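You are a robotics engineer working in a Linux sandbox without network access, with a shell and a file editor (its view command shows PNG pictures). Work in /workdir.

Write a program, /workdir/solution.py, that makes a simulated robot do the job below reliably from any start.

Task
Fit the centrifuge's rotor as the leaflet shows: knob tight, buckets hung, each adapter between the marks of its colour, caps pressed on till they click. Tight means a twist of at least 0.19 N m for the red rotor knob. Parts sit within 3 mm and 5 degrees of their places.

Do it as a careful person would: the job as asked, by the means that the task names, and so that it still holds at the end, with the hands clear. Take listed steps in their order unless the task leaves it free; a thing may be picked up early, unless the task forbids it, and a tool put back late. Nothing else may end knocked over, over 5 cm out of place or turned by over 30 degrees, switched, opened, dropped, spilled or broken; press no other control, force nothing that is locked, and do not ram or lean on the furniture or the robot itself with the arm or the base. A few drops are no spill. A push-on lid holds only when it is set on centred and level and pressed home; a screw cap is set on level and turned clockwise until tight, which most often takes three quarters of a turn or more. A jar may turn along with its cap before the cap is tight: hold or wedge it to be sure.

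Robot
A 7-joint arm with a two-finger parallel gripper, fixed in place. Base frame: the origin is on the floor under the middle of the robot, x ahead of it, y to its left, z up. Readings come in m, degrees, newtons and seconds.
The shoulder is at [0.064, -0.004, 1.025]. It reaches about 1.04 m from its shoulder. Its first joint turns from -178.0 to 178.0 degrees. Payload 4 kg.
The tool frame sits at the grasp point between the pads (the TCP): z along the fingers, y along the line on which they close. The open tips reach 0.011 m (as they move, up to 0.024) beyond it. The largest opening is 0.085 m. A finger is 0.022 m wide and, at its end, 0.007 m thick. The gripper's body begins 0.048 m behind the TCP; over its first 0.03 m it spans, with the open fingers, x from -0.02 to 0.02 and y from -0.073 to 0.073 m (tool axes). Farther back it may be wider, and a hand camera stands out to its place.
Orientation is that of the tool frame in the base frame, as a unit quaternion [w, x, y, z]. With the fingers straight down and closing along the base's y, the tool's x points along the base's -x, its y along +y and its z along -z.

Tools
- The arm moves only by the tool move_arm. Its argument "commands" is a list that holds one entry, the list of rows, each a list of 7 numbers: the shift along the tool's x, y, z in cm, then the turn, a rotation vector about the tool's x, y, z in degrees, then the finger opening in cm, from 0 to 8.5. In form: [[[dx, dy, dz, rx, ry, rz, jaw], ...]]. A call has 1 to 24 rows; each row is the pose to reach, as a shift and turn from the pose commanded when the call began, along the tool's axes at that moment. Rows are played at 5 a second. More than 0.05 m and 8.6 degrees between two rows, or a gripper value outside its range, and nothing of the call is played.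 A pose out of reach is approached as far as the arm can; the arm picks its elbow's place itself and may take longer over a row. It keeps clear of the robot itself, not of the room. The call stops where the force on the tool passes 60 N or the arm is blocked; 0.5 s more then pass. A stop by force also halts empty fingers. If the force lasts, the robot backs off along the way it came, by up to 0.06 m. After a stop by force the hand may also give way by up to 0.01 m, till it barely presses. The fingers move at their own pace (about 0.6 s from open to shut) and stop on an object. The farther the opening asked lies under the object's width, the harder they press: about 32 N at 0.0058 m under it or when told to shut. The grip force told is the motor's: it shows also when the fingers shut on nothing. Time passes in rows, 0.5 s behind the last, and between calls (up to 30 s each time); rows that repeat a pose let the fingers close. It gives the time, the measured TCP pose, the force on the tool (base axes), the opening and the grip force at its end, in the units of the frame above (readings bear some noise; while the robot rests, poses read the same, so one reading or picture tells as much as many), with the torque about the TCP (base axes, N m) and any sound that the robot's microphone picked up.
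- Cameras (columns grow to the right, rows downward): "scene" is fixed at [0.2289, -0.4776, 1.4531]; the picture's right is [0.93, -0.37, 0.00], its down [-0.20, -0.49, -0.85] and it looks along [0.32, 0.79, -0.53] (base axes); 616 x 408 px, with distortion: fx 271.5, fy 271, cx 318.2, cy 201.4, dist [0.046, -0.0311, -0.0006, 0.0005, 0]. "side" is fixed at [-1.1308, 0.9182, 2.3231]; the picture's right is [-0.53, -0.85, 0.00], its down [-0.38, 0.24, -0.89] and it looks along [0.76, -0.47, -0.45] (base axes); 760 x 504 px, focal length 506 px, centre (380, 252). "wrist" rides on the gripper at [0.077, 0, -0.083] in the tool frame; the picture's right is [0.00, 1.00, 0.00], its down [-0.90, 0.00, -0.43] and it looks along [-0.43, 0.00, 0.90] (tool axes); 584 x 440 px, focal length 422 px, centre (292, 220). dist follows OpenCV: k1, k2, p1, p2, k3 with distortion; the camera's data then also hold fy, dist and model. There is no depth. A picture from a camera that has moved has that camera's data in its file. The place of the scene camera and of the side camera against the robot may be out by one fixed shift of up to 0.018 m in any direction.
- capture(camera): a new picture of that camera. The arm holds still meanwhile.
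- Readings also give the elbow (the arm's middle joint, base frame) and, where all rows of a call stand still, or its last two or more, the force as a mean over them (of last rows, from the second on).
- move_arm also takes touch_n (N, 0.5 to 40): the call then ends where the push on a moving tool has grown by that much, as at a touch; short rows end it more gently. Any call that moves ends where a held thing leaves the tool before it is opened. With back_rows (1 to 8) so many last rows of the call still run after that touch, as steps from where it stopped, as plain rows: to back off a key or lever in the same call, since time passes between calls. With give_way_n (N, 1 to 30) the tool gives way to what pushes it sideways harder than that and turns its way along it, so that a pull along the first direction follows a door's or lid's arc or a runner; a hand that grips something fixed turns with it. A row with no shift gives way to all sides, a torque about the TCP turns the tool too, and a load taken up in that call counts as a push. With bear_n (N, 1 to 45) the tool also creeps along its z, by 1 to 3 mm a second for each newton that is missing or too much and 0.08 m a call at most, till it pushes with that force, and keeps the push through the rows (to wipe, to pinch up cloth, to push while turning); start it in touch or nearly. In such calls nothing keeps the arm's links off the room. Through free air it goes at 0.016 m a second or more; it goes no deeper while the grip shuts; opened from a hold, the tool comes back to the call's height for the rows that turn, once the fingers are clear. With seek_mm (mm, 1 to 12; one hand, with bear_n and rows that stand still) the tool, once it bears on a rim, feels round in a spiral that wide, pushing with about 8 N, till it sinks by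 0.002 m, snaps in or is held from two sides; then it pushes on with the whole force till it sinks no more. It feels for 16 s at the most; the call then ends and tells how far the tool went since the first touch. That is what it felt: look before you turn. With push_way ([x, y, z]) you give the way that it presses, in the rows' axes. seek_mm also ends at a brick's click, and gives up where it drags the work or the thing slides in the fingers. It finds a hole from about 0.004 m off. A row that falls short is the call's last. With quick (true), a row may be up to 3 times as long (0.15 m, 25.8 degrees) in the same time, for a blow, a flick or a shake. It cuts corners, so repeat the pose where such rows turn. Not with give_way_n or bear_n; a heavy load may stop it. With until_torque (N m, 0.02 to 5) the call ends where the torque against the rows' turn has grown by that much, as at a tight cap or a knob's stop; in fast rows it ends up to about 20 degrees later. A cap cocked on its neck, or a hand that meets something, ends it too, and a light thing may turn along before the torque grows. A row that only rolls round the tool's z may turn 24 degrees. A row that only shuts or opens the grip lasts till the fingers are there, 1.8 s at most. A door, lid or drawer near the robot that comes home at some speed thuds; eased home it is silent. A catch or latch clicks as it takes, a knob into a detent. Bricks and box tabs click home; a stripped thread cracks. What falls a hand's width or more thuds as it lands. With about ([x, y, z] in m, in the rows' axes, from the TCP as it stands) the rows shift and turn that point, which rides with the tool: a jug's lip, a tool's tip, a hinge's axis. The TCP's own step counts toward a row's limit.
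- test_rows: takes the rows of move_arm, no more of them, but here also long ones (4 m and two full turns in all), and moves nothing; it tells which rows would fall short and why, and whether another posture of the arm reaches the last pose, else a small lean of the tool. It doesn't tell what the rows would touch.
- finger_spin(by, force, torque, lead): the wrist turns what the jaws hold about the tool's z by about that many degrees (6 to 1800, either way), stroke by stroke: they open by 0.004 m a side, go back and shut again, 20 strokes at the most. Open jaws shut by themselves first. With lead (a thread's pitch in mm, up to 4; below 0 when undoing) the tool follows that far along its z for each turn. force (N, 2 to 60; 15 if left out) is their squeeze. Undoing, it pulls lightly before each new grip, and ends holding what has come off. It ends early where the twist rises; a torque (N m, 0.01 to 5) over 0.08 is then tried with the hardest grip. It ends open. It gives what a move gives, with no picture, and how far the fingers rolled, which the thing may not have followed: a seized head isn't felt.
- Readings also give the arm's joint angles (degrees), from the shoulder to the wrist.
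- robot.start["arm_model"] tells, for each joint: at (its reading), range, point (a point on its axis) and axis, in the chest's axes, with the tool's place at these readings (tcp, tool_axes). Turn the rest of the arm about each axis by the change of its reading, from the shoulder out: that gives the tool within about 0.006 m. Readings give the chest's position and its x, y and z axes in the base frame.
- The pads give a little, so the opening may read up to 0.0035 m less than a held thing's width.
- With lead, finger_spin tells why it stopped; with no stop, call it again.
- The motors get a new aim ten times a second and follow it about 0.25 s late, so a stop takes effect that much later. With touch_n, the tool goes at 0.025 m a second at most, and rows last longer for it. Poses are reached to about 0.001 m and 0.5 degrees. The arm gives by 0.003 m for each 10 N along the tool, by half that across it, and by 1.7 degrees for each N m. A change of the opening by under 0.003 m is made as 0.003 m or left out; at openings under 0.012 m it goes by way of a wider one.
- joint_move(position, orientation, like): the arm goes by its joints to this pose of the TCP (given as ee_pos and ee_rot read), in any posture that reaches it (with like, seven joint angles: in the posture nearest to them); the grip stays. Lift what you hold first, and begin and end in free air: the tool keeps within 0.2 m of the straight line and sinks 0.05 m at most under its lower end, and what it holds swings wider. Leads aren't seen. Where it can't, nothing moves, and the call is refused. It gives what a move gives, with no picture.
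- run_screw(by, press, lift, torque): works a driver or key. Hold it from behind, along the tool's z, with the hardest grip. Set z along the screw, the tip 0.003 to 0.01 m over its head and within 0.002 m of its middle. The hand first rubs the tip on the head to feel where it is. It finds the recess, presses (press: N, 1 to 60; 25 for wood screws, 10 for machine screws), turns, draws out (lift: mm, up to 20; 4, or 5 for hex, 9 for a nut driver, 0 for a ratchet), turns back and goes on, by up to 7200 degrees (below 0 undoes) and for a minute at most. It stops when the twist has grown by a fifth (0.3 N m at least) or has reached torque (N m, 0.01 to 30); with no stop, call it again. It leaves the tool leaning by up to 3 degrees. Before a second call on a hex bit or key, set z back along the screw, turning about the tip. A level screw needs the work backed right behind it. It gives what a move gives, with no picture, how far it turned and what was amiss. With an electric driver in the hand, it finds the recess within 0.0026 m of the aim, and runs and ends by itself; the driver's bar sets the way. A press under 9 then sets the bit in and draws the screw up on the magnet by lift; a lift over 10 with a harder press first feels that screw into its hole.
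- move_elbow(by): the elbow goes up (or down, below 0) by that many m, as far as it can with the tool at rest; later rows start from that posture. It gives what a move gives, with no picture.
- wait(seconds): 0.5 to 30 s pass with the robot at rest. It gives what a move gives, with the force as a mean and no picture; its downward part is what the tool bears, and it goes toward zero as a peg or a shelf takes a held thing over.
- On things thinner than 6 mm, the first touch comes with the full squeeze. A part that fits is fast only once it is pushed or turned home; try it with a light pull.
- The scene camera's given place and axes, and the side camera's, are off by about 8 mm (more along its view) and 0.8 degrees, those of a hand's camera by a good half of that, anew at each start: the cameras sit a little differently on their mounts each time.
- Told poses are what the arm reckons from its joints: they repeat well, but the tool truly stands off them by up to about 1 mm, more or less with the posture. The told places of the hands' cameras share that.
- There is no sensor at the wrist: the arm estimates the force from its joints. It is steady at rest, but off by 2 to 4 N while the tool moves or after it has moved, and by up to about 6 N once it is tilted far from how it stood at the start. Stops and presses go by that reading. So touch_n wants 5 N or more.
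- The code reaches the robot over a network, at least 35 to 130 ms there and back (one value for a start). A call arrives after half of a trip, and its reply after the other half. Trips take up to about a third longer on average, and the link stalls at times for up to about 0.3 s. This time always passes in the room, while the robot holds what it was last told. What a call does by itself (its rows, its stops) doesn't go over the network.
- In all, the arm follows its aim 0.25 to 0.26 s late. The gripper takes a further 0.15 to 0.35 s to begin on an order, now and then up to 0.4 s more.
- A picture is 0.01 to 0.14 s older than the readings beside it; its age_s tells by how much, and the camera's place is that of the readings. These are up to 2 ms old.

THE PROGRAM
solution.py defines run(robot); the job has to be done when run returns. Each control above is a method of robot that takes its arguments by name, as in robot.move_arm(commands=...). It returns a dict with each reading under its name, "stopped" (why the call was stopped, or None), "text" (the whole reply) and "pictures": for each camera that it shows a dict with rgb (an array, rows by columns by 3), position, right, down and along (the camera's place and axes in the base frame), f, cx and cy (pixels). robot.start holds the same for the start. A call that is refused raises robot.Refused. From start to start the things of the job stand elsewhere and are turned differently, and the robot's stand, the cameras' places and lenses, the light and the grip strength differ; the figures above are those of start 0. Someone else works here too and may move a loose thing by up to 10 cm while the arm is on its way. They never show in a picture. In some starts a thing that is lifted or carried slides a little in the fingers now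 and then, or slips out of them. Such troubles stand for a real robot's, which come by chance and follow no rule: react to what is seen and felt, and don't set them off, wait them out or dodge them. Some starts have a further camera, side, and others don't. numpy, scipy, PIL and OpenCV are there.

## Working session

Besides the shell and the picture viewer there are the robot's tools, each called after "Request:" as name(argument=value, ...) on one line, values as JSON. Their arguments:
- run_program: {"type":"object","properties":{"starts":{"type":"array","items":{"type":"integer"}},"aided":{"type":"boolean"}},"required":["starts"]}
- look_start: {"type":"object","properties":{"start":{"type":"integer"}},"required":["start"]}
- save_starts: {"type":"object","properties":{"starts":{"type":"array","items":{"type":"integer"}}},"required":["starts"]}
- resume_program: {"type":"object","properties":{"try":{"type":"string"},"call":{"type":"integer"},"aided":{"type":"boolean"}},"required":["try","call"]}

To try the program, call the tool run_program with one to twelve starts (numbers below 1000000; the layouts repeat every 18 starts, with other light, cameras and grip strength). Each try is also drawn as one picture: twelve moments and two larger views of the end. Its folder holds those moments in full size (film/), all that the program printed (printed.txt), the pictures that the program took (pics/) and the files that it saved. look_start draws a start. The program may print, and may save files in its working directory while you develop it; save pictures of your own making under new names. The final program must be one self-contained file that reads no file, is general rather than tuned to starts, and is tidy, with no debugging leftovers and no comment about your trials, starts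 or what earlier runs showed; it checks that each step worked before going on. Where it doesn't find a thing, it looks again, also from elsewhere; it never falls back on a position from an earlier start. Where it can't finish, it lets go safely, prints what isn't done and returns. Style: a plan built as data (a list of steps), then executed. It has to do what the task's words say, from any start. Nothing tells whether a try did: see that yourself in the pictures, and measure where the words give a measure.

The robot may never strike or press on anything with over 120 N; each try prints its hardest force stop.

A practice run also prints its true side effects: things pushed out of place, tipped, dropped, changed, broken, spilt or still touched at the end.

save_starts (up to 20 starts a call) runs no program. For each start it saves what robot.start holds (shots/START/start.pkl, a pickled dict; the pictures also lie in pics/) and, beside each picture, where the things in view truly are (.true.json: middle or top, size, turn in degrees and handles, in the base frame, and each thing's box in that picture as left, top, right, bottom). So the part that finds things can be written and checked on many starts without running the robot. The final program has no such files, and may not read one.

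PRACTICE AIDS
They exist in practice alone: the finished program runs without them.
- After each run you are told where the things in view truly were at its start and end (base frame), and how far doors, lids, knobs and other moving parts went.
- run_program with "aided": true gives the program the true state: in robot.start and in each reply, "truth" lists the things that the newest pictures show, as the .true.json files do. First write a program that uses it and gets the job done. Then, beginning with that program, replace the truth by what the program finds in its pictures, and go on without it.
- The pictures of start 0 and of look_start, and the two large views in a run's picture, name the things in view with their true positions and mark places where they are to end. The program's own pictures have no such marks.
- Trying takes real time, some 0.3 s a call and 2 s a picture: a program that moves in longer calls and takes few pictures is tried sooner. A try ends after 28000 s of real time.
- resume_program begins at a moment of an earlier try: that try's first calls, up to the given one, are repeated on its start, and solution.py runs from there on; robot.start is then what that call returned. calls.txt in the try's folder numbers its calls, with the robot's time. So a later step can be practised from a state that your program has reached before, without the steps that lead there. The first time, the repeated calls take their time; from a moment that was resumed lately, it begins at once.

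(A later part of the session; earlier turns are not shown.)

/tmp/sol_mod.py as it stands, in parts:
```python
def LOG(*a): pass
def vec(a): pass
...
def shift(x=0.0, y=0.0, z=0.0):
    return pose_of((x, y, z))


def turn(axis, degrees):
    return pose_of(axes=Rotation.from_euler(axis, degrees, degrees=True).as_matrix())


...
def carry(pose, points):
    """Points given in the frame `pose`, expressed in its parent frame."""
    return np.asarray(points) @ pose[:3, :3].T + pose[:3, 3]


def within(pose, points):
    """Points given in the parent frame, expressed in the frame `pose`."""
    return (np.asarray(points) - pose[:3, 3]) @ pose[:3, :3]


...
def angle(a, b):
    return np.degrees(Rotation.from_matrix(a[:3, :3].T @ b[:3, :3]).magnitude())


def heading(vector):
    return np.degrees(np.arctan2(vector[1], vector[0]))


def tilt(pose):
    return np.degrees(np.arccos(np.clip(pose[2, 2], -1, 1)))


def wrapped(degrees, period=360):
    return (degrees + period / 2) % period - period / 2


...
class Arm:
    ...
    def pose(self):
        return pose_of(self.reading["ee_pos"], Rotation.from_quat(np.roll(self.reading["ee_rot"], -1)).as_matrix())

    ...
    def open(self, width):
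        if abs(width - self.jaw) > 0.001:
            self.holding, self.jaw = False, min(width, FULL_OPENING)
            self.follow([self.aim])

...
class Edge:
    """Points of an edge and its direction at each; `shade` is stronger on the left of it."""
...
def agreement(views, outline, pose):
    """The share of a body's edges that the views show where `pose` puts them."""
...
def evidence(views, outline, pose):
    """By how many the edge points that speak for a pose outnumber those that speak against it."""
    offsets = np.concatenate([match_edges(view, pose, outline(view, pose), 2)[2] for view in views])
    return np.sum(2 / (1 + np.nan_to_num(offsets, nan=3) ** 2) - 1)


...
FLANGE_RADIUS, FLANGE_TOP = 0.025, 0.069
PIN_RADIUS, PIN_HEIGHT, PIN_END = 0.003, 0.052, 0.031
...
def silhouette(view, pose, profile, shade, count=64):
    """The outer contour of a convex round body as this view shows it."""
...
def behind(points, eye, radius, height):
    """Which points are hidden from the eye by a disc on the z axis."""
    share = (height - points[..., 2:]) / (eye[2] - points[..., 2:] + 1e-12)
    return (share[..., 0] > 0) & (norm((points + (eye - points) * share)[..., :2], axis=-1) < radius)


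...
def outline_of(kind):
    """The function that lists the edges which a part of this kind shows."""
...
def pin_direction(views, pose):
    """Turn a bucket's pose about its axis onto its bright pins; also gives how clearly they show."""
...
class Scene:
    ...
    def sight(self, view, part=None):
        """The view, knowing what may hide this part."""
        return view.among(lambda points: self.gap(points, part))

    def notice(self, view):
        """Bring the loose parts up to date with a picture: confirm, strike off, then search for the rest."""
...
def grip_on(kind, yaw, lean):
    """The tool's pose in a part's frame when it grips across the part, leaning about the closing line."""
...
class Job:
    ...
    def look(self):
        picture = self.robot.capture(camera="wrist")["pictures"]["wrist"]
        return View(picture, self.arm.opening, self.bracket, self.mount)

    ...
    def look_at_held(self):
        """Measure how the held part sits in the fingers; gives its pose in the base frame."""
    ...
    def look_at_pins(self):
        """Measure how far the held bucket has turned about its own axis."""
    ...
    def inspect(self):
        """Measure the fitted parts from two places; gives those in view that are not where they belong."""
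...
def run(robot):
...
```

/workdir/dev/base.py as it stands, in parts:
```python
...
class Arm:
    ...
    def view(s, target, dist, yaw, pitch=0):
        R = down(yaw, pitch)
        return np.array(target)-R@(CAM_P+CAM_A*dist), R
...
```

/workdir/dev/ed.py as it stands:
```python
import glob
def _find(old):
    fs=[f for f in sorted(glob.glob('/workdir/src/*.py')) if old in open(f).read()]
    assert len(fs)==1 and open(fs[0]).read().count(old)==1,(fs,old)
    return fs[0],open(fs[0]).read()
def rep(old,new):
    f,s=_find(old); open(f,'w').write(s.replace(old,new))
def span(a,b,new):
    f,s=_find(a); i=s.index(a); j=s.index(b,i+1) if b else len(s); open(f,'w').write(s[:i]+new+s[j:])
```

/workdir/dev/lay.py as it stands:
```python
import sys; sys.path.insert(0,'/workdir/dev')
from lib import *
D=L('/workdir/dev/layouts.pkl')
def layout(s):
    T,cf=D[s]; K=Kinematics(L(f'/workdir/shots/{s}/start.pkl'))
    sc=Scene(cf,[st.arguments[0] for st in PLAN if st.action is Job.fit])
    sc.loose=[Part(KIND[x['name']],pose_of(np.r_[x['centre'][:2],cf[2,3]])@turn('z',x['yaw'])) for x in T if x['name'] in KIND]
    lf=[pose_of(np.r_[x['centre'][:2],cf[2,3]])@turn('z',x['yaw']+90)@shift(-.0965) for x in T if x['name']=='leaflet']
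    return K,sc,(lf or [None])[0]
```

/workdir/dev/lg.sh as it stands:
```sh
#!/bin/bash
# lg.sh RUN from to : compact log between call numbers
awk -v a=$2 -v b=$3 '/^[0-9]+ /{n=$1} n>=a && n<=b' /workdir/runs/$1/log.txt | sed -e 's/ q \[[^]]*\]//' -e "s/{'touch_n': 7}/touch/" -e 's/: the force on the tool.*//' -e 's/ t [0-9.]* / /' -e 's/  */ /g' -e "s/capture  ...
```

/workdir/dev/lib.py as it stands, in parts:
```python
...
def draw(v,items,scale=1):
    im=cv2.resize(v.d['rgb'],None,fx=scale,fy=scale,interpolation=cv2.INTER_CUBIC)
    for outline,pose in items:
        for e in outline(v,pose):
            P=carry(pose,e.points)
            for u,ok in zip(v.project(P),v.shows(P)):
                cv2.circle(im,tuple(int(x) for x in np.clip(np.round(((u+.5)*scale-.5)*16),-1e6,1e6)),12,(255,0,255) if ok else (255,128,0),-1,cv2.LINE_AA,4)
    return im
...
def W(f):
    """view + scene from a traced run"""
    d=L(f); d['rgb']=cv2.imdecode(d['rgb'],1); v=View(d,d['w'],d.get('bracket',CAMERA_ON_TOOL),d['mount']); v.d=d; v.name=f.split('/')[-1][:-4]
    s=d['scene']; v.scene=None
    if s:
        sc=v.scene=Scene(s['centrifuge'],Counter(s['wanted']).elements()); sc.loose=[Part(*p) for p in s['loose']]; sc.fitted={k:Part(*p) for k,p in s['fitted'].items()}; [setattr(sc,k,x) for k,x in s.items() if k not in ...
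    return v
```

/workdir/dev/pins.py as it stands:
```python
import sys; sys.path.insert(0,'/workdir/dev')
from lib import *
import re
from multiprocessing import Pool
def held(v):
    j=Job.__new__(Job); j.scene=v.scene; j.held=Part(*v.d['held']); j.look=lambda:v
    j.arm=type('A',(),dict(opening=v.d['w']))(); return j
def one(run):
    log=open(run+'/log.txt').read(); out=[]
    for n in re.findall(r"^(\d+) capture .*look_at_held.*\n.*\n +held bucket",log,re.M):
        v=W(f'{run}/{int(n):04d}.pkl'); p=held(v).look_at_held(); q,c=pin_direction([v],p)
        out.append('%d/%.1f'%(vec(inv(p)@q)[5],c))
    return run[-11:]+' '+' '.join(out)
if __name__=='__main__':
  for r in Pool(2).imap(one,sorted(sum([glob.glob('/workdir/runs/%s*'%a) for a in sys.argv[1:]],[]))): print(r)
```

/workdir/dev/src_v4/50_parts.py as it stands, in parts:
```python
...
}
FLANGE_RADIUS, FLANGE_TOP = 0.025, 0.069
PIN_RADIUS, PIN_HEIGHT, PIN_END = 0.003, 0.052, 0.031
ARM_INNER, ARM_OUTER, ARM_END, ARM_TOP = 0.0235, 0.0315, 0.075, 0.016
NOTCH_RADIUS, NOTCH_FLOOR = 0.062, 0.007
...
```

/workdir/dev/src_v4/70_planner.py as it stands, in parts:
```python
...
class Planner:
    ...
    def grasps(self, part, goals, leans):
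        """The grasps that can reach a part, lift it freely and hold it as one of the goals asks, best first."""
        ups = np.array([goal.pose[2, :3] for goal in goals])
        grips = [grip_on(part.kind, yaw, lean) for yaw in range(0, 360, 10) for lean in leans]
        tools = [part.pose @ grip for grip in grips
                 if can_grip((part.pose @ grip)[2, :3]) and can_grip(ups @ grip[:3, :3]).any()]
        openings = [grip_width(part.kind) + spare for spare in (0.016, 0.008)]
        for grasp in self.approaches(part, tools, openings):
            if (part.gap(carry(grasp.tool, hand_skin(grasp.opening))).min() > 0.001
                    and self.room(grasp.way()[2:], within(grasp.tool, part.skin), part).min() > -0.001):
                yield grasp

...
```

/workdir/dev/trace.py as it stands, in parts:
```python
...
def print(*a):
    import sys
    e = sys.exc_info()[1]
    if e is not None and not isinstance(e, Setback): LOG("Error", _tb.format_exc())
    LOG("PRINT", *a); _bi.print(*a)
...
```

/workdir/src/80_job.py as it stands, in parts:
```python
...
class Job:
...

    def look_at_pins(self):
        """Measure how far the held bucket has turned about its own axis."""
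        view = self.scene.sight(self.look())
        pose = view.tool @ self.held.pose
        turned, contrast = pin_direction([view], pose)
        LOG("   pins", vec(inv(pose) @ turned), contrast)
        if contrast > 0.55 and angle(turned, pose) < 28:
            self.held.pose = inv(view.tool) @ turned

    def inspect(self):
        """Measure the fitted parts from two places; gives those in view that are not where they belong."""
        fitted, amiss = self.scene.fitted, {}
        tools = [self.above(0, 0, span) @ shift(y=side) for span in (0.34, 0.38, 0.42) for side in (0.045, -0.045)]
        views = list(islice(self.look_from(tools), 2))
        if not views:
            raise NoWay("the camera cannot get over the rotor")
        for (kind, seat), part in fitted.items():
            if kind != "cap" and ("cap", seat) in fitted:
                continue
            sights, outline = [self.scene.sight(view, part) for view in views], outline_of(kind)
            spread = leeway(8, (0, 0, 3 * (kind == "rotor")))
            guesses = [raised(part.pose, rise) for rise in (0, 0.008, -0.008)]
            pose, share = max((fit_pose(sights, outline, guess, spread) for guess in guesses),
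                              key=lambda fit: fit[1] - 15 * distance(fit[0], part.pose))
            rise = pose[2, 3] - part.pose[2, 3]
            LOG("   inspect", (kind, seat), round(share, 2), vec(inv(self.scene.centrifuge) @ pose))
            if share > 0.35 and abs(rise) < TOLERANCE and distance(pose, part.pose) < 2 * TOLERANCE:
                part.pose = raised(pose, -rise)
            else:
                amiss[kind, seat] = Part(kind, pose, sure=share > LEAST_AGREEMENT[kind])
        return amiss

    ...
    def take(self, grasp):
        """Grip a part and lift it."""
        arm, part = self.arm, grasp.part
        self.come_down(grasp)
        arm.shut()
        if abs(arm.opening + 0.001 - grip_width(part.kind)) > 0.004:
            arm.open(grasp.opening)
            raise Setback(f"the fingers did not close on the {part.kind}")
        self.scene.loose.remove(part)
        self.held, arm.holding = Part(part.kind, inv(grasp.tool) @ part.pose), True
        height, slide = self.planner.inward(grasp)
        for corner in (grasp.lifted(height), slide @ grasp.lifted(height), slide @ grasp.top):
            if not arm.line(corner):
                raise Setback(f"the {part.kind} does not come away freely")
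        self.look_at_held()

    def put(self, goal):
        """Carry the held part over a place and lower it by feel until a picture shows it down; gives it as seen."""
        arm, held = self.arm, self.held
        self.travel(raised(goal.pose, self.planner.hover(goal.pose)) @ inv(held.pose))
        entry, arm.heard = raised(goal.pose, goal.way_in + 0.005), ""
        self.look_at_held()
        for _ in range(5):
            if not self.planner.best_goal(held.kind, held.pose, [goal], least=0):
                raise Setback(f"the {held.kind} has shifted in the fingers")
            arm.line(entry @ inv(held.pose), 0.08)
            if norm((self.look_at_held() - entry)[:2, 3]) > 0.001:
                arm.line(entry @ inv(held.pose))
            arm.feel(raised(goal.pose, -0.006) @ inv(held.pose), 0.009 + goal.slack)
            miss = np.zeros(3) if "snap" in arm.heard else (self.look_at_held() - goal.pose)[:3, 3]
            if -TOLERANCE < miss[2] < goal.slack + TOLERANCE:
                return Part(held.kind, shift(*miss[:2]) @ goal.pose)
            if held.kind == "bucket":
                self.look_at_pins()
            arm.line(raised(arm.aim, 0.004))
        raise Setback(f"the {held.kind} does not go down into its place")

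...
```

```bash
cd /workdir && export OMP_NUM_THREADS=1; dev/lg.sh 027_start84 100 122 | grep -v loose | cut -c1-170; cat > dev/h6.py <<'E'
import sys; sys.path.insert(0,'/workdir/dev')
from pins import *
ims=[]
for n in sys.argv[2:]:
    v=W(f'runs/{sys.argv[1]}/{int(n):04d}.pkl')
    items=[(outline_of('rotor'),v.scene.fitted['rotor',None].pose)]
    ims.append(draw(v,items,1.5))
cv2.imwrite('v/a.png',np.vstack([np.hstack(ims[:2]),np.hstack(ims[2:])])[...,::-1])
E
python dev/h6.py 027_start84 128 138 141 172
```

```text
100 move_arm [0.5253, 0.3318, 0.8939] F [1.3, -1.6, 0.1] M 0.42 w 0.0307 
101 move_arm [0.5253, 0.3318, 0.8939] F [-0.3, -0.7, -0.9] M 0.29 w 0.0307 
102 move_arm [0.5254, 0.3317, 0.8939] F [-0.8, -0.6, 0.0] M 0.49 w 0.0307 
103 move_arm [0.5254, 0.3319, 0.8939] F [0.7, -0.5, -0.9] M 0.48 w 0.0307 
104 move_arm [0.5255, 0.3321, 0.8939] F [1.4, 0.9, -0.5] M 0.61 w 0.0311 
105 move_arm [0.5255, 0.3325, 0.8938] F [1.9, 0.4, -0.3] M 0.62 w 0.0311 
106 move_arm [0.5254, 0.3317, 0.8941] F [2.5, 0.8, -0.3] M 0.39 w 0.0314 
107 move_arm [0.5254, 0.3313, 0.8941] F [0.2, -0.3, 0.4] M 0.38 w 0.0314 
108 move_arm [0.5255, 0.3317, 0.8941] F [0.8, 0.5, 0.5] M 0.3 w 0.0318 
109 move_arm [0.5255, 0.3316, 0.8941] F [-0.5, 1.2, 0.7] M 0.04 w 0.0318 
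110 move_arm [0.5255, 0.3316, 0.8941] F [1.2, 0.2, 0.1] M 0.25 w 0.0318 
111 move_arm [0.5256, 0.3317, 0.8941] F [1.7, 0.7, -0.2] M 0.29 w 0.0318 
112 move_arm [0.5256, 0.3316, 0.8941] F [0.5, 0.5, 1.1] M 0.36 w 0.0318 
113 move_arm [0.5256, 0.3314, 0.8941] F [-1.6, 0.0, 0.3] M 0.27 w 0.0314 
114 move_arm [0.5256, 0.3314, 0.8941] F [-0.3, 0.3, 0.3] M 0.12 w 0.0477 
 twist 0.15 [0.27, 0.54, 0.42, 0.29, 0.49, 0.48, 0.61, 0.62, 0.39, 0.38, 0.3, 0.04, 0.25, 0.29, 0.36, 0.27] 0.12 0.45499999999999996
115 move_arm [0.5246, 0.3318, 0.9438] F [0.2, -0.6, -0.2] M -0.1 w 0.0477 
116 joint_move [0.5407, 0.303, 0.9501] F [-0.6, -0.2, 0.0] M 0.24 w 0.0477 
117 joint_move [0.5382, 0.2758, 0.9721] F [0.5, -1.1, -0.5] M 0.13 w 0.0477 
118 move_arm [0.5382, 0.2758, 0.9722] F [0.6, -1.2, -0.4] M 0.14 w 0.0851 
119 cap
120 joint_move [0.469, 0.3345, 0.9726] F [0.0, 0.0, -1.3] M 0.07 w 0.0851 
121 cap
 inspect ('rotor', None) 1.0 [ 0.4 0.4 92.9 -0. -0. -90.4]
 inspect ('knob', None) 0.99 [ 0.1 0. 122.7 0. -0. -0. ]
PRINT The knob resists with about 0.45 N m.
STEP hang bucket 1
 grasp bucket [ -36. -186. 38.] merit 11.5 lean 0 twist 40 open 0.066 away [0. 0. 0.17]
 grasp bucket [-149. -180. 38.] merit 11.6 lean 0 twist 46 open 0.066 away [ 0. -0. 0.17]
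 grasp bucket [-118. -293. 38.] merit 12.0 lean 0 twist 4 open 0.066 away [0. 0. 0.17]
 grasp bucket [ -26. -285. 38.] merit 12.0 lean 0 twist 2 open 0.066 away [0. 0. 0.17]
122 joint_move [0.7263, 0.1267, 0.994] F [0.7, 0.9, -1.7] M -0.23 w 0.0851 
```

View /workdir/v/a.png

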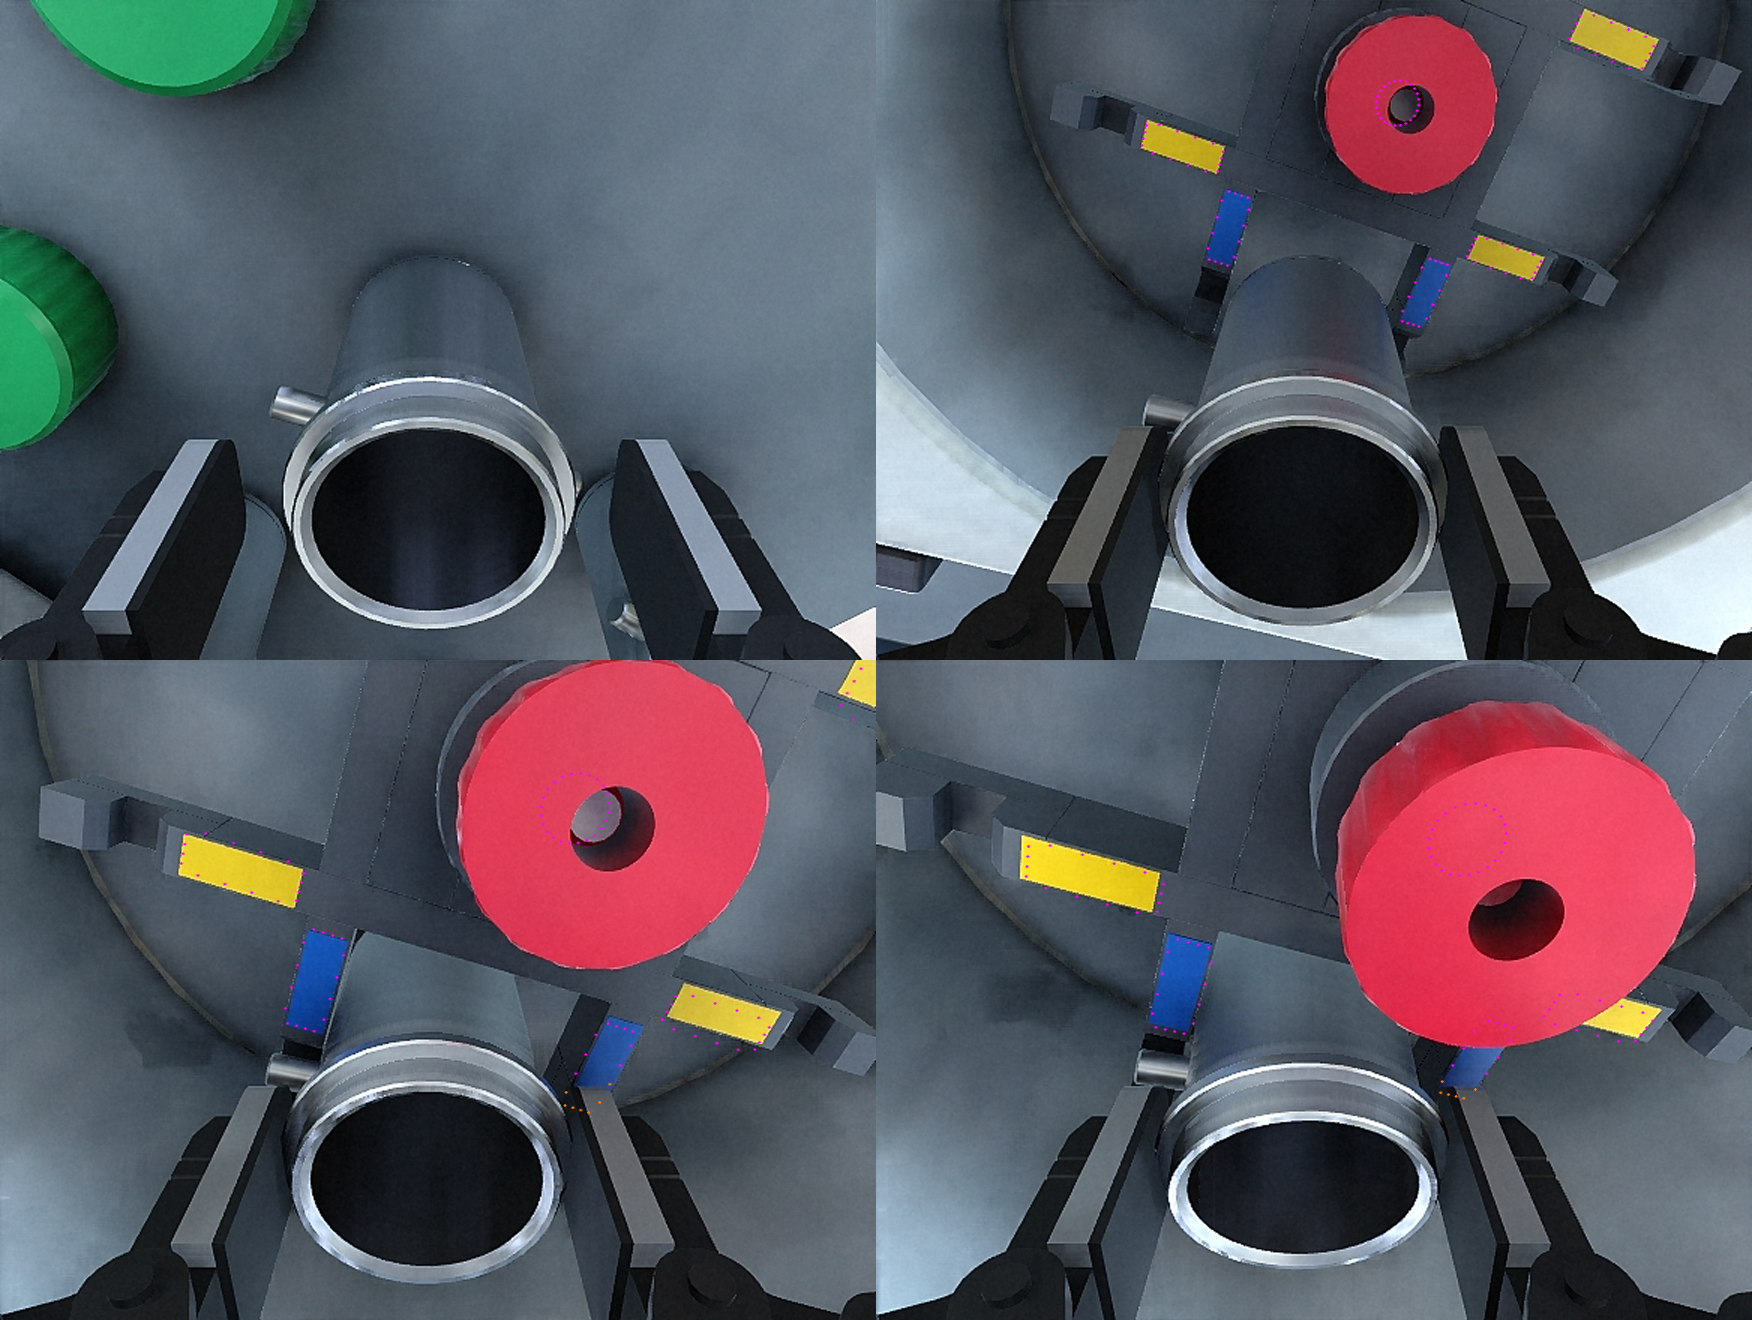

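```bash
cd /workdir && export OMP_NUM_THREADS=1; cat > dev/h7.py <<'E'
import sys; sys.path.insert(0,'/workdir/dev')
from pins import *
def pin_outline(view,pose):
    out=[]
    for side in (90,-90):
        f=shift(z=PIN_HEIGHT)@turn('x',side)
        e=silhouette(view,pose@f,((PIN_RADIUS,0.018),(PIN_RADIUS,PIN_END)),'light',40)
        P=carry(f,e.points); k=(e.points[:,2]>0.023)&~behind(P,within(pose,view.eye),FLANGE_RADIUS+0.0005,FLANGE_TOP-0.002)
        out.append(Edge(P[k],(e.along@f[:3,:3].T)[k],'light'))
    return out
if __name__=='__main__':
  ims=[]
  for n in sys.argv[2:]:
    v=W(f'runs/{sys.argv[1]}/{int(n):04d}.pkl')
    if v.d['holding']: p=held(v).look_at_held()
    else:
        v.scene.notice(v); p=min((q for q in v.scene.loose if q.kind=='bucket'),key=lambda q:norm(q.middle-v.tool[:3,3])).pose
    print(n,vec(inv(v.tool)@p),heading((inv(v.tool)@p)[:3,1]))
    im=draw(v,[(bucket_outline,p),(pin_outline,p)],4)
    ims.append(im[4*220:4*350,4*150:4*290])
  cv2.imwrite('v/a.png',np.vstack([np.hstack(ims[:3]),np.hstack(ims[3:])])[...,::-1])
E
python dev/h7.py 027_start84 128 133 136 138 141 172
```

```text
128 [ -0.73   0.61  81.06 177.43  30.1   -0.03] -70.74653437497722
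133 [ -0.7    0.2   81.22 177.5   29.89  -0.08] -70.8853778144616
136 [  -0.77    0.08   81.22 -177.28  -29.85   -0.1 ] -70.88510938985144
138 [  -0.91    0.12   81.43 -177.4   -29.87   -0.25] -70.88491055042246
141 [   1.16   -1.23   81.64 -175.93  -29.62    2.71] -70.91228439298207
172 [  14.39   -1.7    79.53 -172.52  -29.02   20.35] -71.55635494717842
```

View /workdir/v/a.png

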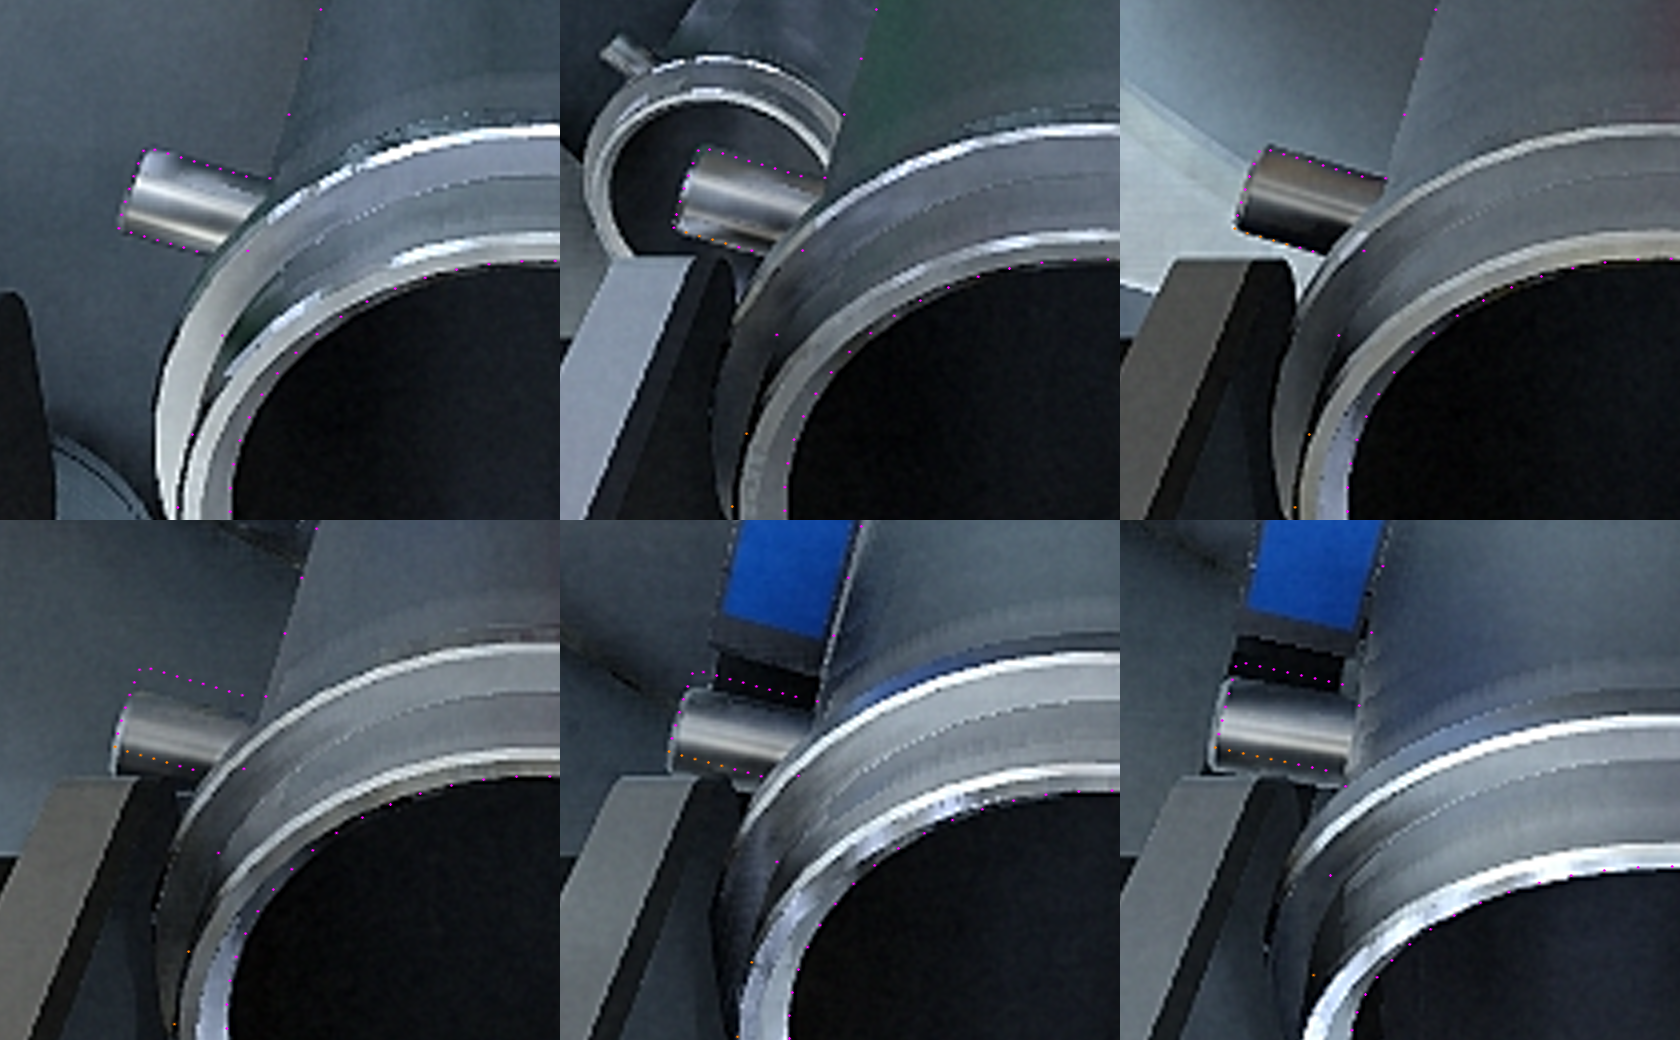

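```bash
cd /workdir && export OMP_NUM_THREADS=1; cat > dev/h8.py <<'E'
import sys; sys.path.insert(0,'/workdir/dev')
from pins import *
def pin_outline(view,pose):
    out=[]
    for side in (90,-90):
        f=shift(z=PIN_HEIGHT)@turn('x',side)
        e=silhouette(view,pose@f,((PIN_RADIUS,0.018),(PIN_RADIUS,PIN_END)),'either',60)
        P=carry(f,e.points); k=(e.points[:,2]>0.023)&~behind(P,within(pose,view.eye),FLANGE_RADIUS+0.0005,FLANGE_TOP-0.002)&~behind(P,within(pose,view.eye),0.0225,0.076)
        out.append(Edge(P[k],(e.along@f[:3,:3].T)[k],'either'))
    return out
def meas(v,p):
    v=v.scene.sight(v)
    ys=np.arange(-25,25.1,0.5); ev=np.array([evidence([v],pin_outline,p@turn('z',y)) for y in ys])
    sh=np.array([agreement([v],pin_outline,p@turn('z',y)) for y in ys])
    return ys[ev.argmax()],ev.max(),sh[ev.argmax()]
def one(run):
    log=open(run+'/log.txt').read(); out=[]; 
    for n,who in re.findall(r"^(\d+) capture \['(\w+)'.*look_at_held.*\n.*\n +held bucket",log,re.M):
        v=W(f'{run}/{int(n):04d}.pkl'); p=held(v).look_at_held(); q,c=pin_direction([v],p)
        if who=='take': out.append('\n%s/%s g%5.1f'%(run[-2:],n,wrapped(heading((inv(p)@v.tool)[:3,1])-90,180)))
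        y,e,s=meas(v,p)
        out.append('| w%.1f z%d %.1f e%d (%d/%.1f)'%(v.d['w']*1000,1000*(p[2,3]-v.scene.bench),y,e,vec(inv(p)@q)[5],c))
    return ' '.join(out)
if __name__=='__main__':
  for r in Pool(2).imap(one,sorted(sum([glob.glob('/workdir/runs/%s*'%a) for a in sys.argv[1:]],[]))): print(r,end='')
E
time python dev/h8.py 027 | cut -c1-220
```

```text
77/110 g 19.5 | w49.7 z171 1.5 e12 (-17/0.3) | w49.7 z171 1.0 e9 (-5/0.3) | w49.7 z112 1.0 e8 (-5/0.3) | w49.7 z48 -0.5 e0 (54/0.4) 
77/138 g 32.7 | w49.3 z171 0.5 e10 (-15/0.4) | w49.3 z171 13.5 e1 (1/0.6) | w49.3 z112 3.5 e8 (0/0.7) | w49.3 z49 -14.0 e0 (0/0.6) 
77/164 g 51.9 | w49.7 z170 1.5 e7 (-1/0.4) | w49.7 z171 2.5 e5 (0/0.3) | w49.7 z112 3.0 e1 (-87/0.7) | w49.7 z49 11.5 e0 (3/0.6) 
77/195 g 62.2 | w49.7 z171 -0.5 e3 (0/0.6) | w49.7 z173 -1.0 e7 (1/0.5) | w49.7 z112 0.5 e8 (1/0.7) | w49.7 z49 -19.0 e0 (1/0.6)
78/107 g 70.8 | w50.0 z171 1.5 e2 (2/0.8) | w50.0 z172 1.5 e0 (1/0.7) | w50.0 z113 1.0 e0 (1/0.7) | w50.0 z49 18.0 e0 (1/0.6) 
78/133 g-51.4 | w49.6 z172 -0.5 e14 (3/0.6) | w49.6 z171 -0.5 e3 (-32/0.6) | w49.6 z113 0.5 e14 (3/0.3) | w49.6 z49 -4.0 e3 (0/0.5) 
78/160 g 51.6 | w49.6 z172 1.5 e4 (2/0.6) | w49.6 z172 1.5 e9 (2/0.5) | w49.6 z113 1.5 e12 (1/0.7) | w49.6 z49 23.5 e0 (0/0.5) 
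78/186 g 30.0 | w49.2 z172 -2.0 e8 (-17/0.5) | w49.2 z172 -1.0 e13 (-17/0.4) | w49.2 z113 0.0 e12 (1/0.6) | w49.2 z49 8.0 e1 (-1/0.6)
79/119 g 71.3 | w49.6 z172 1.0 e2 (1/0.7) | w49.6 z172 1.0 e1 (1/0.6) | w49.6 z112 0.0 e-5 (1/0.7) | w49.6 z49 1.0 e3 (2/0.7) 
79/145 g 72.3 | w49.6 z171 1.0 e-1 (1/0.7) | w49.6 z172 1.0 e8 (2/0.7) | w49.6 z112 2.0 e5 (2/0.7) | w49.6 z49 0.5 e0 (2/0.6) 
79/171 g 50.8 | w49.6 z171 1.5 e0 (1/0.5) | w49.6 z171 1.0 e6 (36/0.3) | w49.6 z113 0.5 e-4 (3/0.7) | w49.6 z48 -18.0 e0 (3/0.6) 
79/198 g 31.8 | w49.3 z171 -2.0 e7 (-8/0.4) | w49.3 z172 -0.5 e8 (-5/0.5) | w49.3 z113 0.0 e5 (-2/0.5) | w49.3 z48 9.5 e0 (0/0.5)
80/109 g 62.4 | w49.3 z171 3.0 e11 (3/0.6) | w49.3 z172 2.5 e10 (0/0.6) | w49.3 z113 3.0 e16 (-80/0.7) | w49.3 z53 3.5 e8 (3/0.8) 
80/135 g  0.3 | w50.0 z171 -10.5 e5 (40/0.1) | w50.0 z171 -1.5 e2 (44/0.3) | w50.0 z111 -2.0 e2 (-34/0.4) | w50.0 z49 -10.0 e2 (42/0.4) 
80/161 g 61.7 | w49.3 z171 2.5 e12 (3/0.7) | w49.3 z172 2.5 e12 (5/0.4) | w49.3 z112 3.0 e14 (4/0.7) | w49.3 z50 -21.0 e1 (3/0.6) 
80/191 g 11.3 | w49.3 z171 -1.5 e12 (-17/0.3) | w49.3 z172 -1.0 e11 (-15/0.4) | w49.3 z112 3.5 e6 (-48/0.3) | w49.0 z49 -15.5 e2 (50/0.4)
81/108 g 63.7 | w49.8 z172 3.0 e12 (3/0.7) | w49.8 z172 2.0 e1 (1/0.6) | w49.8 z113 3.0 e12 (1/0.6) | w49.8 z49 -20.5 e2 (1/0.5) 
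81/136 g-20.4 | w50.2 z172 1.0 e13 (17/0.4) | w50.2 z172 -0.5 e12 (4/0.5) | w50.2 z112 0.5 e8 (2/0.5) | w50.2 z49 12.0 e1 (1/0.6) 
81/177 g 49.0 | w49.8 z172 0.0 e3 (-3/0.4) | w49.8 z172 0.0 e10 (-3/0.5) | w49.8 z112 0.0 e10 (-86/0.7) | w49.8 z49 -15.0 e0 (0/0.5) 
81/204 g-40.3 | w49.8 z172 0.0 e7 (5/0.5) | w49.8 z172 0.5 e11 (-3/0.4) | w49.8 z112 1.0 e4 (-2/0.8) | w49.8 z49 -24.0 e1 (0/0.7)
82/122 g 63.5 | w49.2 z171 4.0 e13 (4/0.7) | w49.2 z172 4.0 e14 (4/0.4) | w49.2 z112 4.5 e10 (-80/0.7) | w49.2 z54 4.5 e7 (4/0.8) | w49.2 z113 -0.5 e10 (-83/0.7) | w49.2 z49 -9.0 e1 (0/0.7) 
82/157 g  0.0 | w49.5 z172 -7.5 e4 (-18/0.4) | w49.5 z172 -3.0 e3 (-17/0.3) | w49.5 z113 -1.5 e2 (-63/0.3) | w49.5 z49 -14.5 e0 (-62/0.3) 
82/186 g 29.6 | w49.2 z171 -3.0 e6 (12/0.4) | w49.2 z172 -9.0 e5 (-2/0.6) | w49.2 z112 -2.5 e7 (-2/0.6) | w49.2 z49 -17.5 e1 (-2/0.6) 
82/214 g 60.1 | w49.2 z171 1.0 e-1 (2/0.7) | w49.2 z171 0.5 e13 (-67/0.2) | w49.2 z112 1.5 e8 (2/0.6) | w49.2 z49 -23.0 e1 (2/0.7)
83/129 g 61.5 | w49.1 z171 2.0 e10 (0/0.6) | w49.1 z171 1.5 e7 (0/0.4) | w49.1 z112 2.0 e10 (2/0.7) | w49.1 z48 23.5 e1 (2/0.7) 
83/155 g 61.7 | w49.1 z171 2.0 e7 (2/0.6) | w49.1 z171 1.0 e3 (0/0.6) | w49.1 z112 2.5 e10 (1/0.6) | w49.1 z49 2.0 e4 (2/0.6) 
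83/183 g-19.9 | w50.0 z171 3.0 e11 (20/0.5) | w50.0 z171 -1.0 e12 (2/0.6) | w50.0 z112 0.0 e8 (3/0.7) | w50.0 z49 -18.0 e0 (-83/0.6) 
83/211 g 22.5 | w50.0 z172 0.5 e9 (-15/0.5) | w50.0 z171 1.5 e16 (-13/0.4) | w50.0 z112 3.0 e9 (3/0.5) | w50.0 z48 -18.5 e0 (4/0.7)
84/133 g 19.1 | w49.6 z173 -8.5 e6 (61/0.5) | w49.6 z171 -1.0 e14 (-6/0.4) | w49.2 z112 5.5 e8 (0/0.4) | w49.2 z54 1.5 e7 (55/0.3) | w49.2 z113 5.0 e11 (1/0.4) | w49.2 z54 13.0 e0 (2/0.5) | w49.2 z114 4.5 e7 (74/0.3) | w
84/198 g  1.3 | w50.0 z171 -0.5 e4 (-16/0.4) | w50.0 z172 -0.5 e3 (-17/0.2) | w50.0 z112 -0.5 e4 (-63/0.3) | w50.0 z49 -11.0 e0 (66/0.3) 
84/227 g 29.1 | w49.6 z172 -1.0 e6 (-5/0.6) | w49.6 z172 0.5 e8 (-4/0.3) | w49.6 z112 0.0 e8 (0/0.7) | w49.6 z49 -10.0 e0 (-1/0.5) 
84/253 g -6.0 | w49.2 z171 3.5 e13 (18/0.3) | w49.2 z172 3.0 e10 (-33/0.7) | w49.2 z112 3.5 e12 (-32/0.6) | w49.2 z50 -13.0 e0 (56/0.2) 
84/280 g -0.1 | w48.8 z193 -10.0 e16 (-12/0.6) | w48.8 z172 -11.0 e13 (-8/0.6) | w48.8 z32 -10.5 e9 (-9/0.7) | w48.8 z21 -11.0 e7 (-9/0.7) 
84/301 g  0.1 | w49.2 z193 -22.0 e7 (24/0.3) | w49.2 z172 -12.5 e3 (-25/0.1) | w49.2 z172 -11.5 e2 (19/0.1) | w49.2 z10 -11.0 e1 (24/0.1) | w48.8 z0 -11.5 e1 (27/0.0) 
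84/329 g-61.5 | w49.6 z172 0.5 e17 (0/0.5) | w49.6 z171 1.5 e2 (-1/0.4) | w49.6 z113 0.0 e15 (-1/0.7) | w49.6 z50 -16.0 e0 (0/0.6)
85/121 g 31.1 | w49.2 z170 1.5 e2 (2/0.6) | w49.2 z172 1.0 e5 (-3/0.5) | w49.2 z112 1.0 e6 (-2/0.5) | w49.2 z48 -1.0 e1 (-1/0.5) 
85/148 g-30.1 | w49.2 z171 1.0 e8 (16/0.4) | w49.2 z172 0.5 e12 (5/0.6) | w49.2 z112 -2.0 e0 (2/0.6) | w49.2 z48 16.0 e1 (-54/0.3) 
85/174 g 38.5 | w49.7 z170 -3.0 e1 (2/0.3) | w49.7 z172 -2.5 e3 (-7/0.4) | w49.7 z113 -2.5 e-2 (0/0.7) | w49.7 z48 13.0 e0 (-1/0.5) 
85/200 g  0.9 | w49.9 z171 1.5 e1 (17/0.4) | w49.9 z172 0.5 e4 (-16/0.2) | w49.9 z113 0.0 e1 (-46/0.3) | w49.9 z48 16.0 e0 (-58/0.3)
86/122 g 62.6 | w49.2 z171 2.5 e8 (1/0.5) | w49.2 z171 3.0 e1 (3/0.5) | w49.2 z113 3.0 e15 (3/0.6) | w49.2 z49 3.0 e6 (3/0.6) 
86/153 g 20.8 | w50.0 z171 -2.5 e10 (-18/0.5) | w50.0 z172 -2.0 e12 (-6/0.5) | w50.0 z112 3.5 e6 (-5/0.6) | w50.0 z49 -14.0 e2 (-4/0.3) 
86/195 g 17.2 | w49.6 z170 3.0 e11 (0/0.2) | w49.6 z171 2.0 e7 (-8/0.4) | w49.6 z112 2.0 e8 (-2/0.4) | w49.6 z49 -14.5 e2 (75/0.3) 
86/222 g 31.8 | w49.2 z172 -0.5 e12 (-16/0.5) | w49.2 z171 0.0 e18 (-15/0.3) | w49.2 z112 0.0 e13 (79/0.3) | w49.2 z49 -19.5 e1 (0/0.8)
87/109 g 27.8 | w49.6 z171 -2.5 e9 (-17/0.5) | w49.6 z172 -1.0 e11 (-5/0.6) | w49.6 z112 -1.5 e11 (-4/0.5) | w49.6 z48 -13.5 e1 (-1/0.6) 
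87/137 g 49.1 | w49.6 z170 -1.0 e5 (0/0.6) | w49.6 z172 5.0 e6 (-1/0.6) | w49.6 z112 -1.0 e13 (0/0.7) | w49.6 z49 2.0 e2 (-1/0.6) 
87/163 g 60.6 | w49.6 z172 -0.5 e22 (-3/0.5) | w49.6 z171 -0.5 e10 (-3/0.4) | w49.6 z112 -0.5 e7 (-80/0.7) | w49.6 z49 24.0 e1 (0/0.6) 
87/189 g 38.7 | w49.6 z172 -1.0 e8 (-2/0.4) | w49.6 z172 -1.0 e11 (-16/0.2) | w49.6 z113 -1.5 e5 (83/0.5) | w49.6 z49 -19.0 e1 (0/0.6)
88/107 g 51.4 | w49.6 z171 1.0 e10 (0/0.7) | w49.6 z171 1.0 e9 (-1/0.5) | w49.6 z112 1.5 e13 (1/0.7) | w49.6 z48 -12.5 e1 (1/0.6) 
88/135 g 51.7 | w49.6 z170 0.5 e3 (0/0.3) | w49.6 z173 0.0 e17 (0/0.7) | w49.2 z111 -2.5 e11 (-3/0.7) | w49.2 z53 -2.5 e2 (-2/0.7) 
88/167 g 40.6 | w49.6 z170 0.5 e16 (-4/0.4) | w49.6 z171 0.0 e16 (-77/0.2) | w49.6 z113 -6.0 e4 (84/0.6) | w49.6 z48 -25.0 e2 (0/0.6) 
88/194 g 29.7 | w49.2 z172 -2.0 e9 (-17/0.3) | w49.2 z172 -1.0 e5 (-5/0.4) | w49.2 z112 -1.0 e3 (-2/0.5) | w49.2 z49 -6.5 e0 (-2/0.5)
real	2m17.738s
user	4m9.534s
sys	0m0.361s
```

```bash
cd /workdir && export OMP_NUM_THREADS=1; python - <<'E'
import sys; sys.path.insert(0,'dev')
from ed import *
rep('''FLANGE_RADIUS, FLANGE_TOP = 0.025, 0.069
''','''FLANGE_RADIUS, FLANGE_TOP = 0.025, 0.069
FLANGE_FLATS = np.arange(11.25, 360, 22.5)      # gripped across these, a bucket does not roll in the fingers
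''')
rep('''        grips = [grip_on(part.kind, yaw, lean) for yaw in range(0, 360, 10) for lean in leans]
''','''        yaws = FLANGE_FLATS if part.kind == "bucket" and tilt(part.pose) < 20 else range(0, 360, 10)
        grips = [grip_on(part.kind, yaw, lean) for yaw in yaws for lean in leans]
''')
span('''    def look_at_pins(self):''','''    def inspect(self):''','''    def look_at_pins(self, guess):
        """Measure how far the held bucket has turned about its own axis; where no turn shows, try the guess."""
        view = self.scene.sight(self.look())
        pose = view.tool @ self.held.pose
        turned, contrast = pin_direction([view], pose)
        LOG("   pins", vec(inv(pose) @ turned), contrast)
        shows = contrast > 0.55 and 2 < angle(turned, pose) < 28
        self.held.pose = inv(view.tool) @ (turned if shows else pose @ turn("z", guess))

''')
rep('''        self.look_at_held()
        for _ in range(5):
''','''        self.look_at_held()
        for guess in (5, -10, 15, -20, 10):
''')
rep('''                self.look_at_pins()
''','''                self.look_at_pins(guess)
''')
E
cat dev/dry.py; grep -c "pins" runs/02[4-7]*/log.txt | grep -v ":0"; grep -h "   pins" runs/02[4-7]*/log.txt
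```

```text
"""dry planning of whole job on true layouts"""
import sys; sys.path.insert(0,'/workdir/dev')
from lay import *
import time
def mk(s):
    K,sc,lf=layout(s); sc.leaflet=lf
    j=Job.__new__(Job); j.scene=sc; j.kinematics=K; j.planner=Planner(K,sc)
    pl=[p.pose[:3,3] for p in sc.loose]; sc.clear_spots=[(a+b)/2 for a,b in combinations_with_replacement(pl,2)]
    return j
def dry(j,kinds=None):
    sc,P=j.scene,j.planner; out=[]
    for kind in kinds or [st.arguments[0] for st in PLAN if st.action is Job.fit]:
        for att in range(6):
            goals=j.places_for(kind); parts=[p for p in sc.loose if p.kind==kind]
            gs=[g for g in [P.transfer(p,goals) for p in parts if tilt(p.pose)<20] if g]
            if gs:
                g=max(gs,key=lambda g:g.merit+40*min(0,within(sc.centrifuge,g.part.middle)[0])); c=P.inward(g); sc.loose.remove(g.part)
                goal=P.best_goal(kind,inv(g.tool)@g.part.pose,goals); sc.fitted[kind,goal.seat]=Part(kind,goal.pose)
                x=within(sc.centrifuge,g.part.middle)[0]; x2=x+c[1][:3,3]@sc.centrifuge[:3,0]
                out.append('%s%.0f/%.0f'%(kind[:2],g.merit,180-tilt(g.tool))+('[%.0f>%.0f]'%(x*100,x2*100) if x<-.06 else '')); break
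            state={}
            def take(g): state['g']=g; sc.loose.remove(g.part)
            def aside():
                g=state['g']
                for st in('upright','lying','inverted'):
                    goal=P.best_goal(g.part.kind,inv(g.tool)@g.part.pose,P.bench_places(g.part,st))
                    if goal: break
                sc.loose.append(Part(g.part.kind,goal.pose)); out.append('REGRIP(%s %.0f/%.0f %s)'%(g.part.kind[:2],g.merit,180-tilt(g.tool),st)); sc.lid=LID_OPEN
            def drag(t,pull): t.part.pose=pull@t.part.pose; pull=pull[:3,3]; out.append('DRAG(%.0f/%.0f %s)'%(t.merit,180-tilt(t.tool),(pull@sc.centrifuge[:3,:2]*100).round()))
            def lid(a): sc.lid=a; out.append('LID')
            j.take,j.put_aside,j.drag,j.swing_lid=take,aside,drag,lid
            try: j.free_up(parts)
            except Setback: out.append('FAIL '+kind); return out
        else: out.append('LOOP '+kind); return out
    return out
if __name__=='__main__':
  for s in map(int,sys.argv[1:]):
    t=time.time(); j=mk(s)
    lk=[j.planner.reaches(j.above(0.2, 0.35, span, 0, slant)) for span in (0.58, 0.52) for slant in (-20, -28, -36)]
    print(s,''.join('x' if a else '.' for a in lk),' '.join(dry(j)),round(time.time()-t),flush=True)
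def at(run,n):
    v=W(f'/workdir/runs/{run}/{n:04d}.pkl'); j=mk(int(run.split('start')[1])%18); j.scene=v.scene; j.planner=Planner(j.kinematics,v.scene)
    j.held=v.d['held'] and Part(*v.d['held']); return v,j,j.planner
runs/024_start53/log.txt:2
runs/024_start62/log.txt:2
runs/026_start66/log.txt:2
runs/026_start70/log.txt:2
runs/026_start76/log.txt:2
runs/027_start82/log.txt:2
runs/027_start84/log.txt:10
   pins [ 0.   0.  -0.  -0.   0.  35.1] 0.4958492914835612
   pins [ 0.  -0.   0.   0.   0.   6.9] 0.7943421045939127
   pins [-0.   0.   0.  -0.  -0.  -2.6] 0.7472140630086263
   pins [-0.  -0.   0.   0.  -0.  -2.7] 0.7134454091389973
   pins [-0.  -0.   0.   0.  -0.   5.6] 0.7774524052937826
   pins [-0.   0.   0.   0.  -0.   4.6] 0.7960694630940756
   pins [ 0.  -0.   0.  -0.  -0.  54.9] 0.28122529983520506
   pins [ 0.  -0.   0.  -0.   0.   2.2] 0.48459768295288086
   pins [ 0.  -0.   0.   0.   0.  -0.2] 0.41792604327201843
   pins [ 0.  -0.   0.   0.  -0.   2.3] 0.48798930644989014
   pins [ 0.  -0.   0.  -0.   0.   2.5] 0.48328415552775067
```

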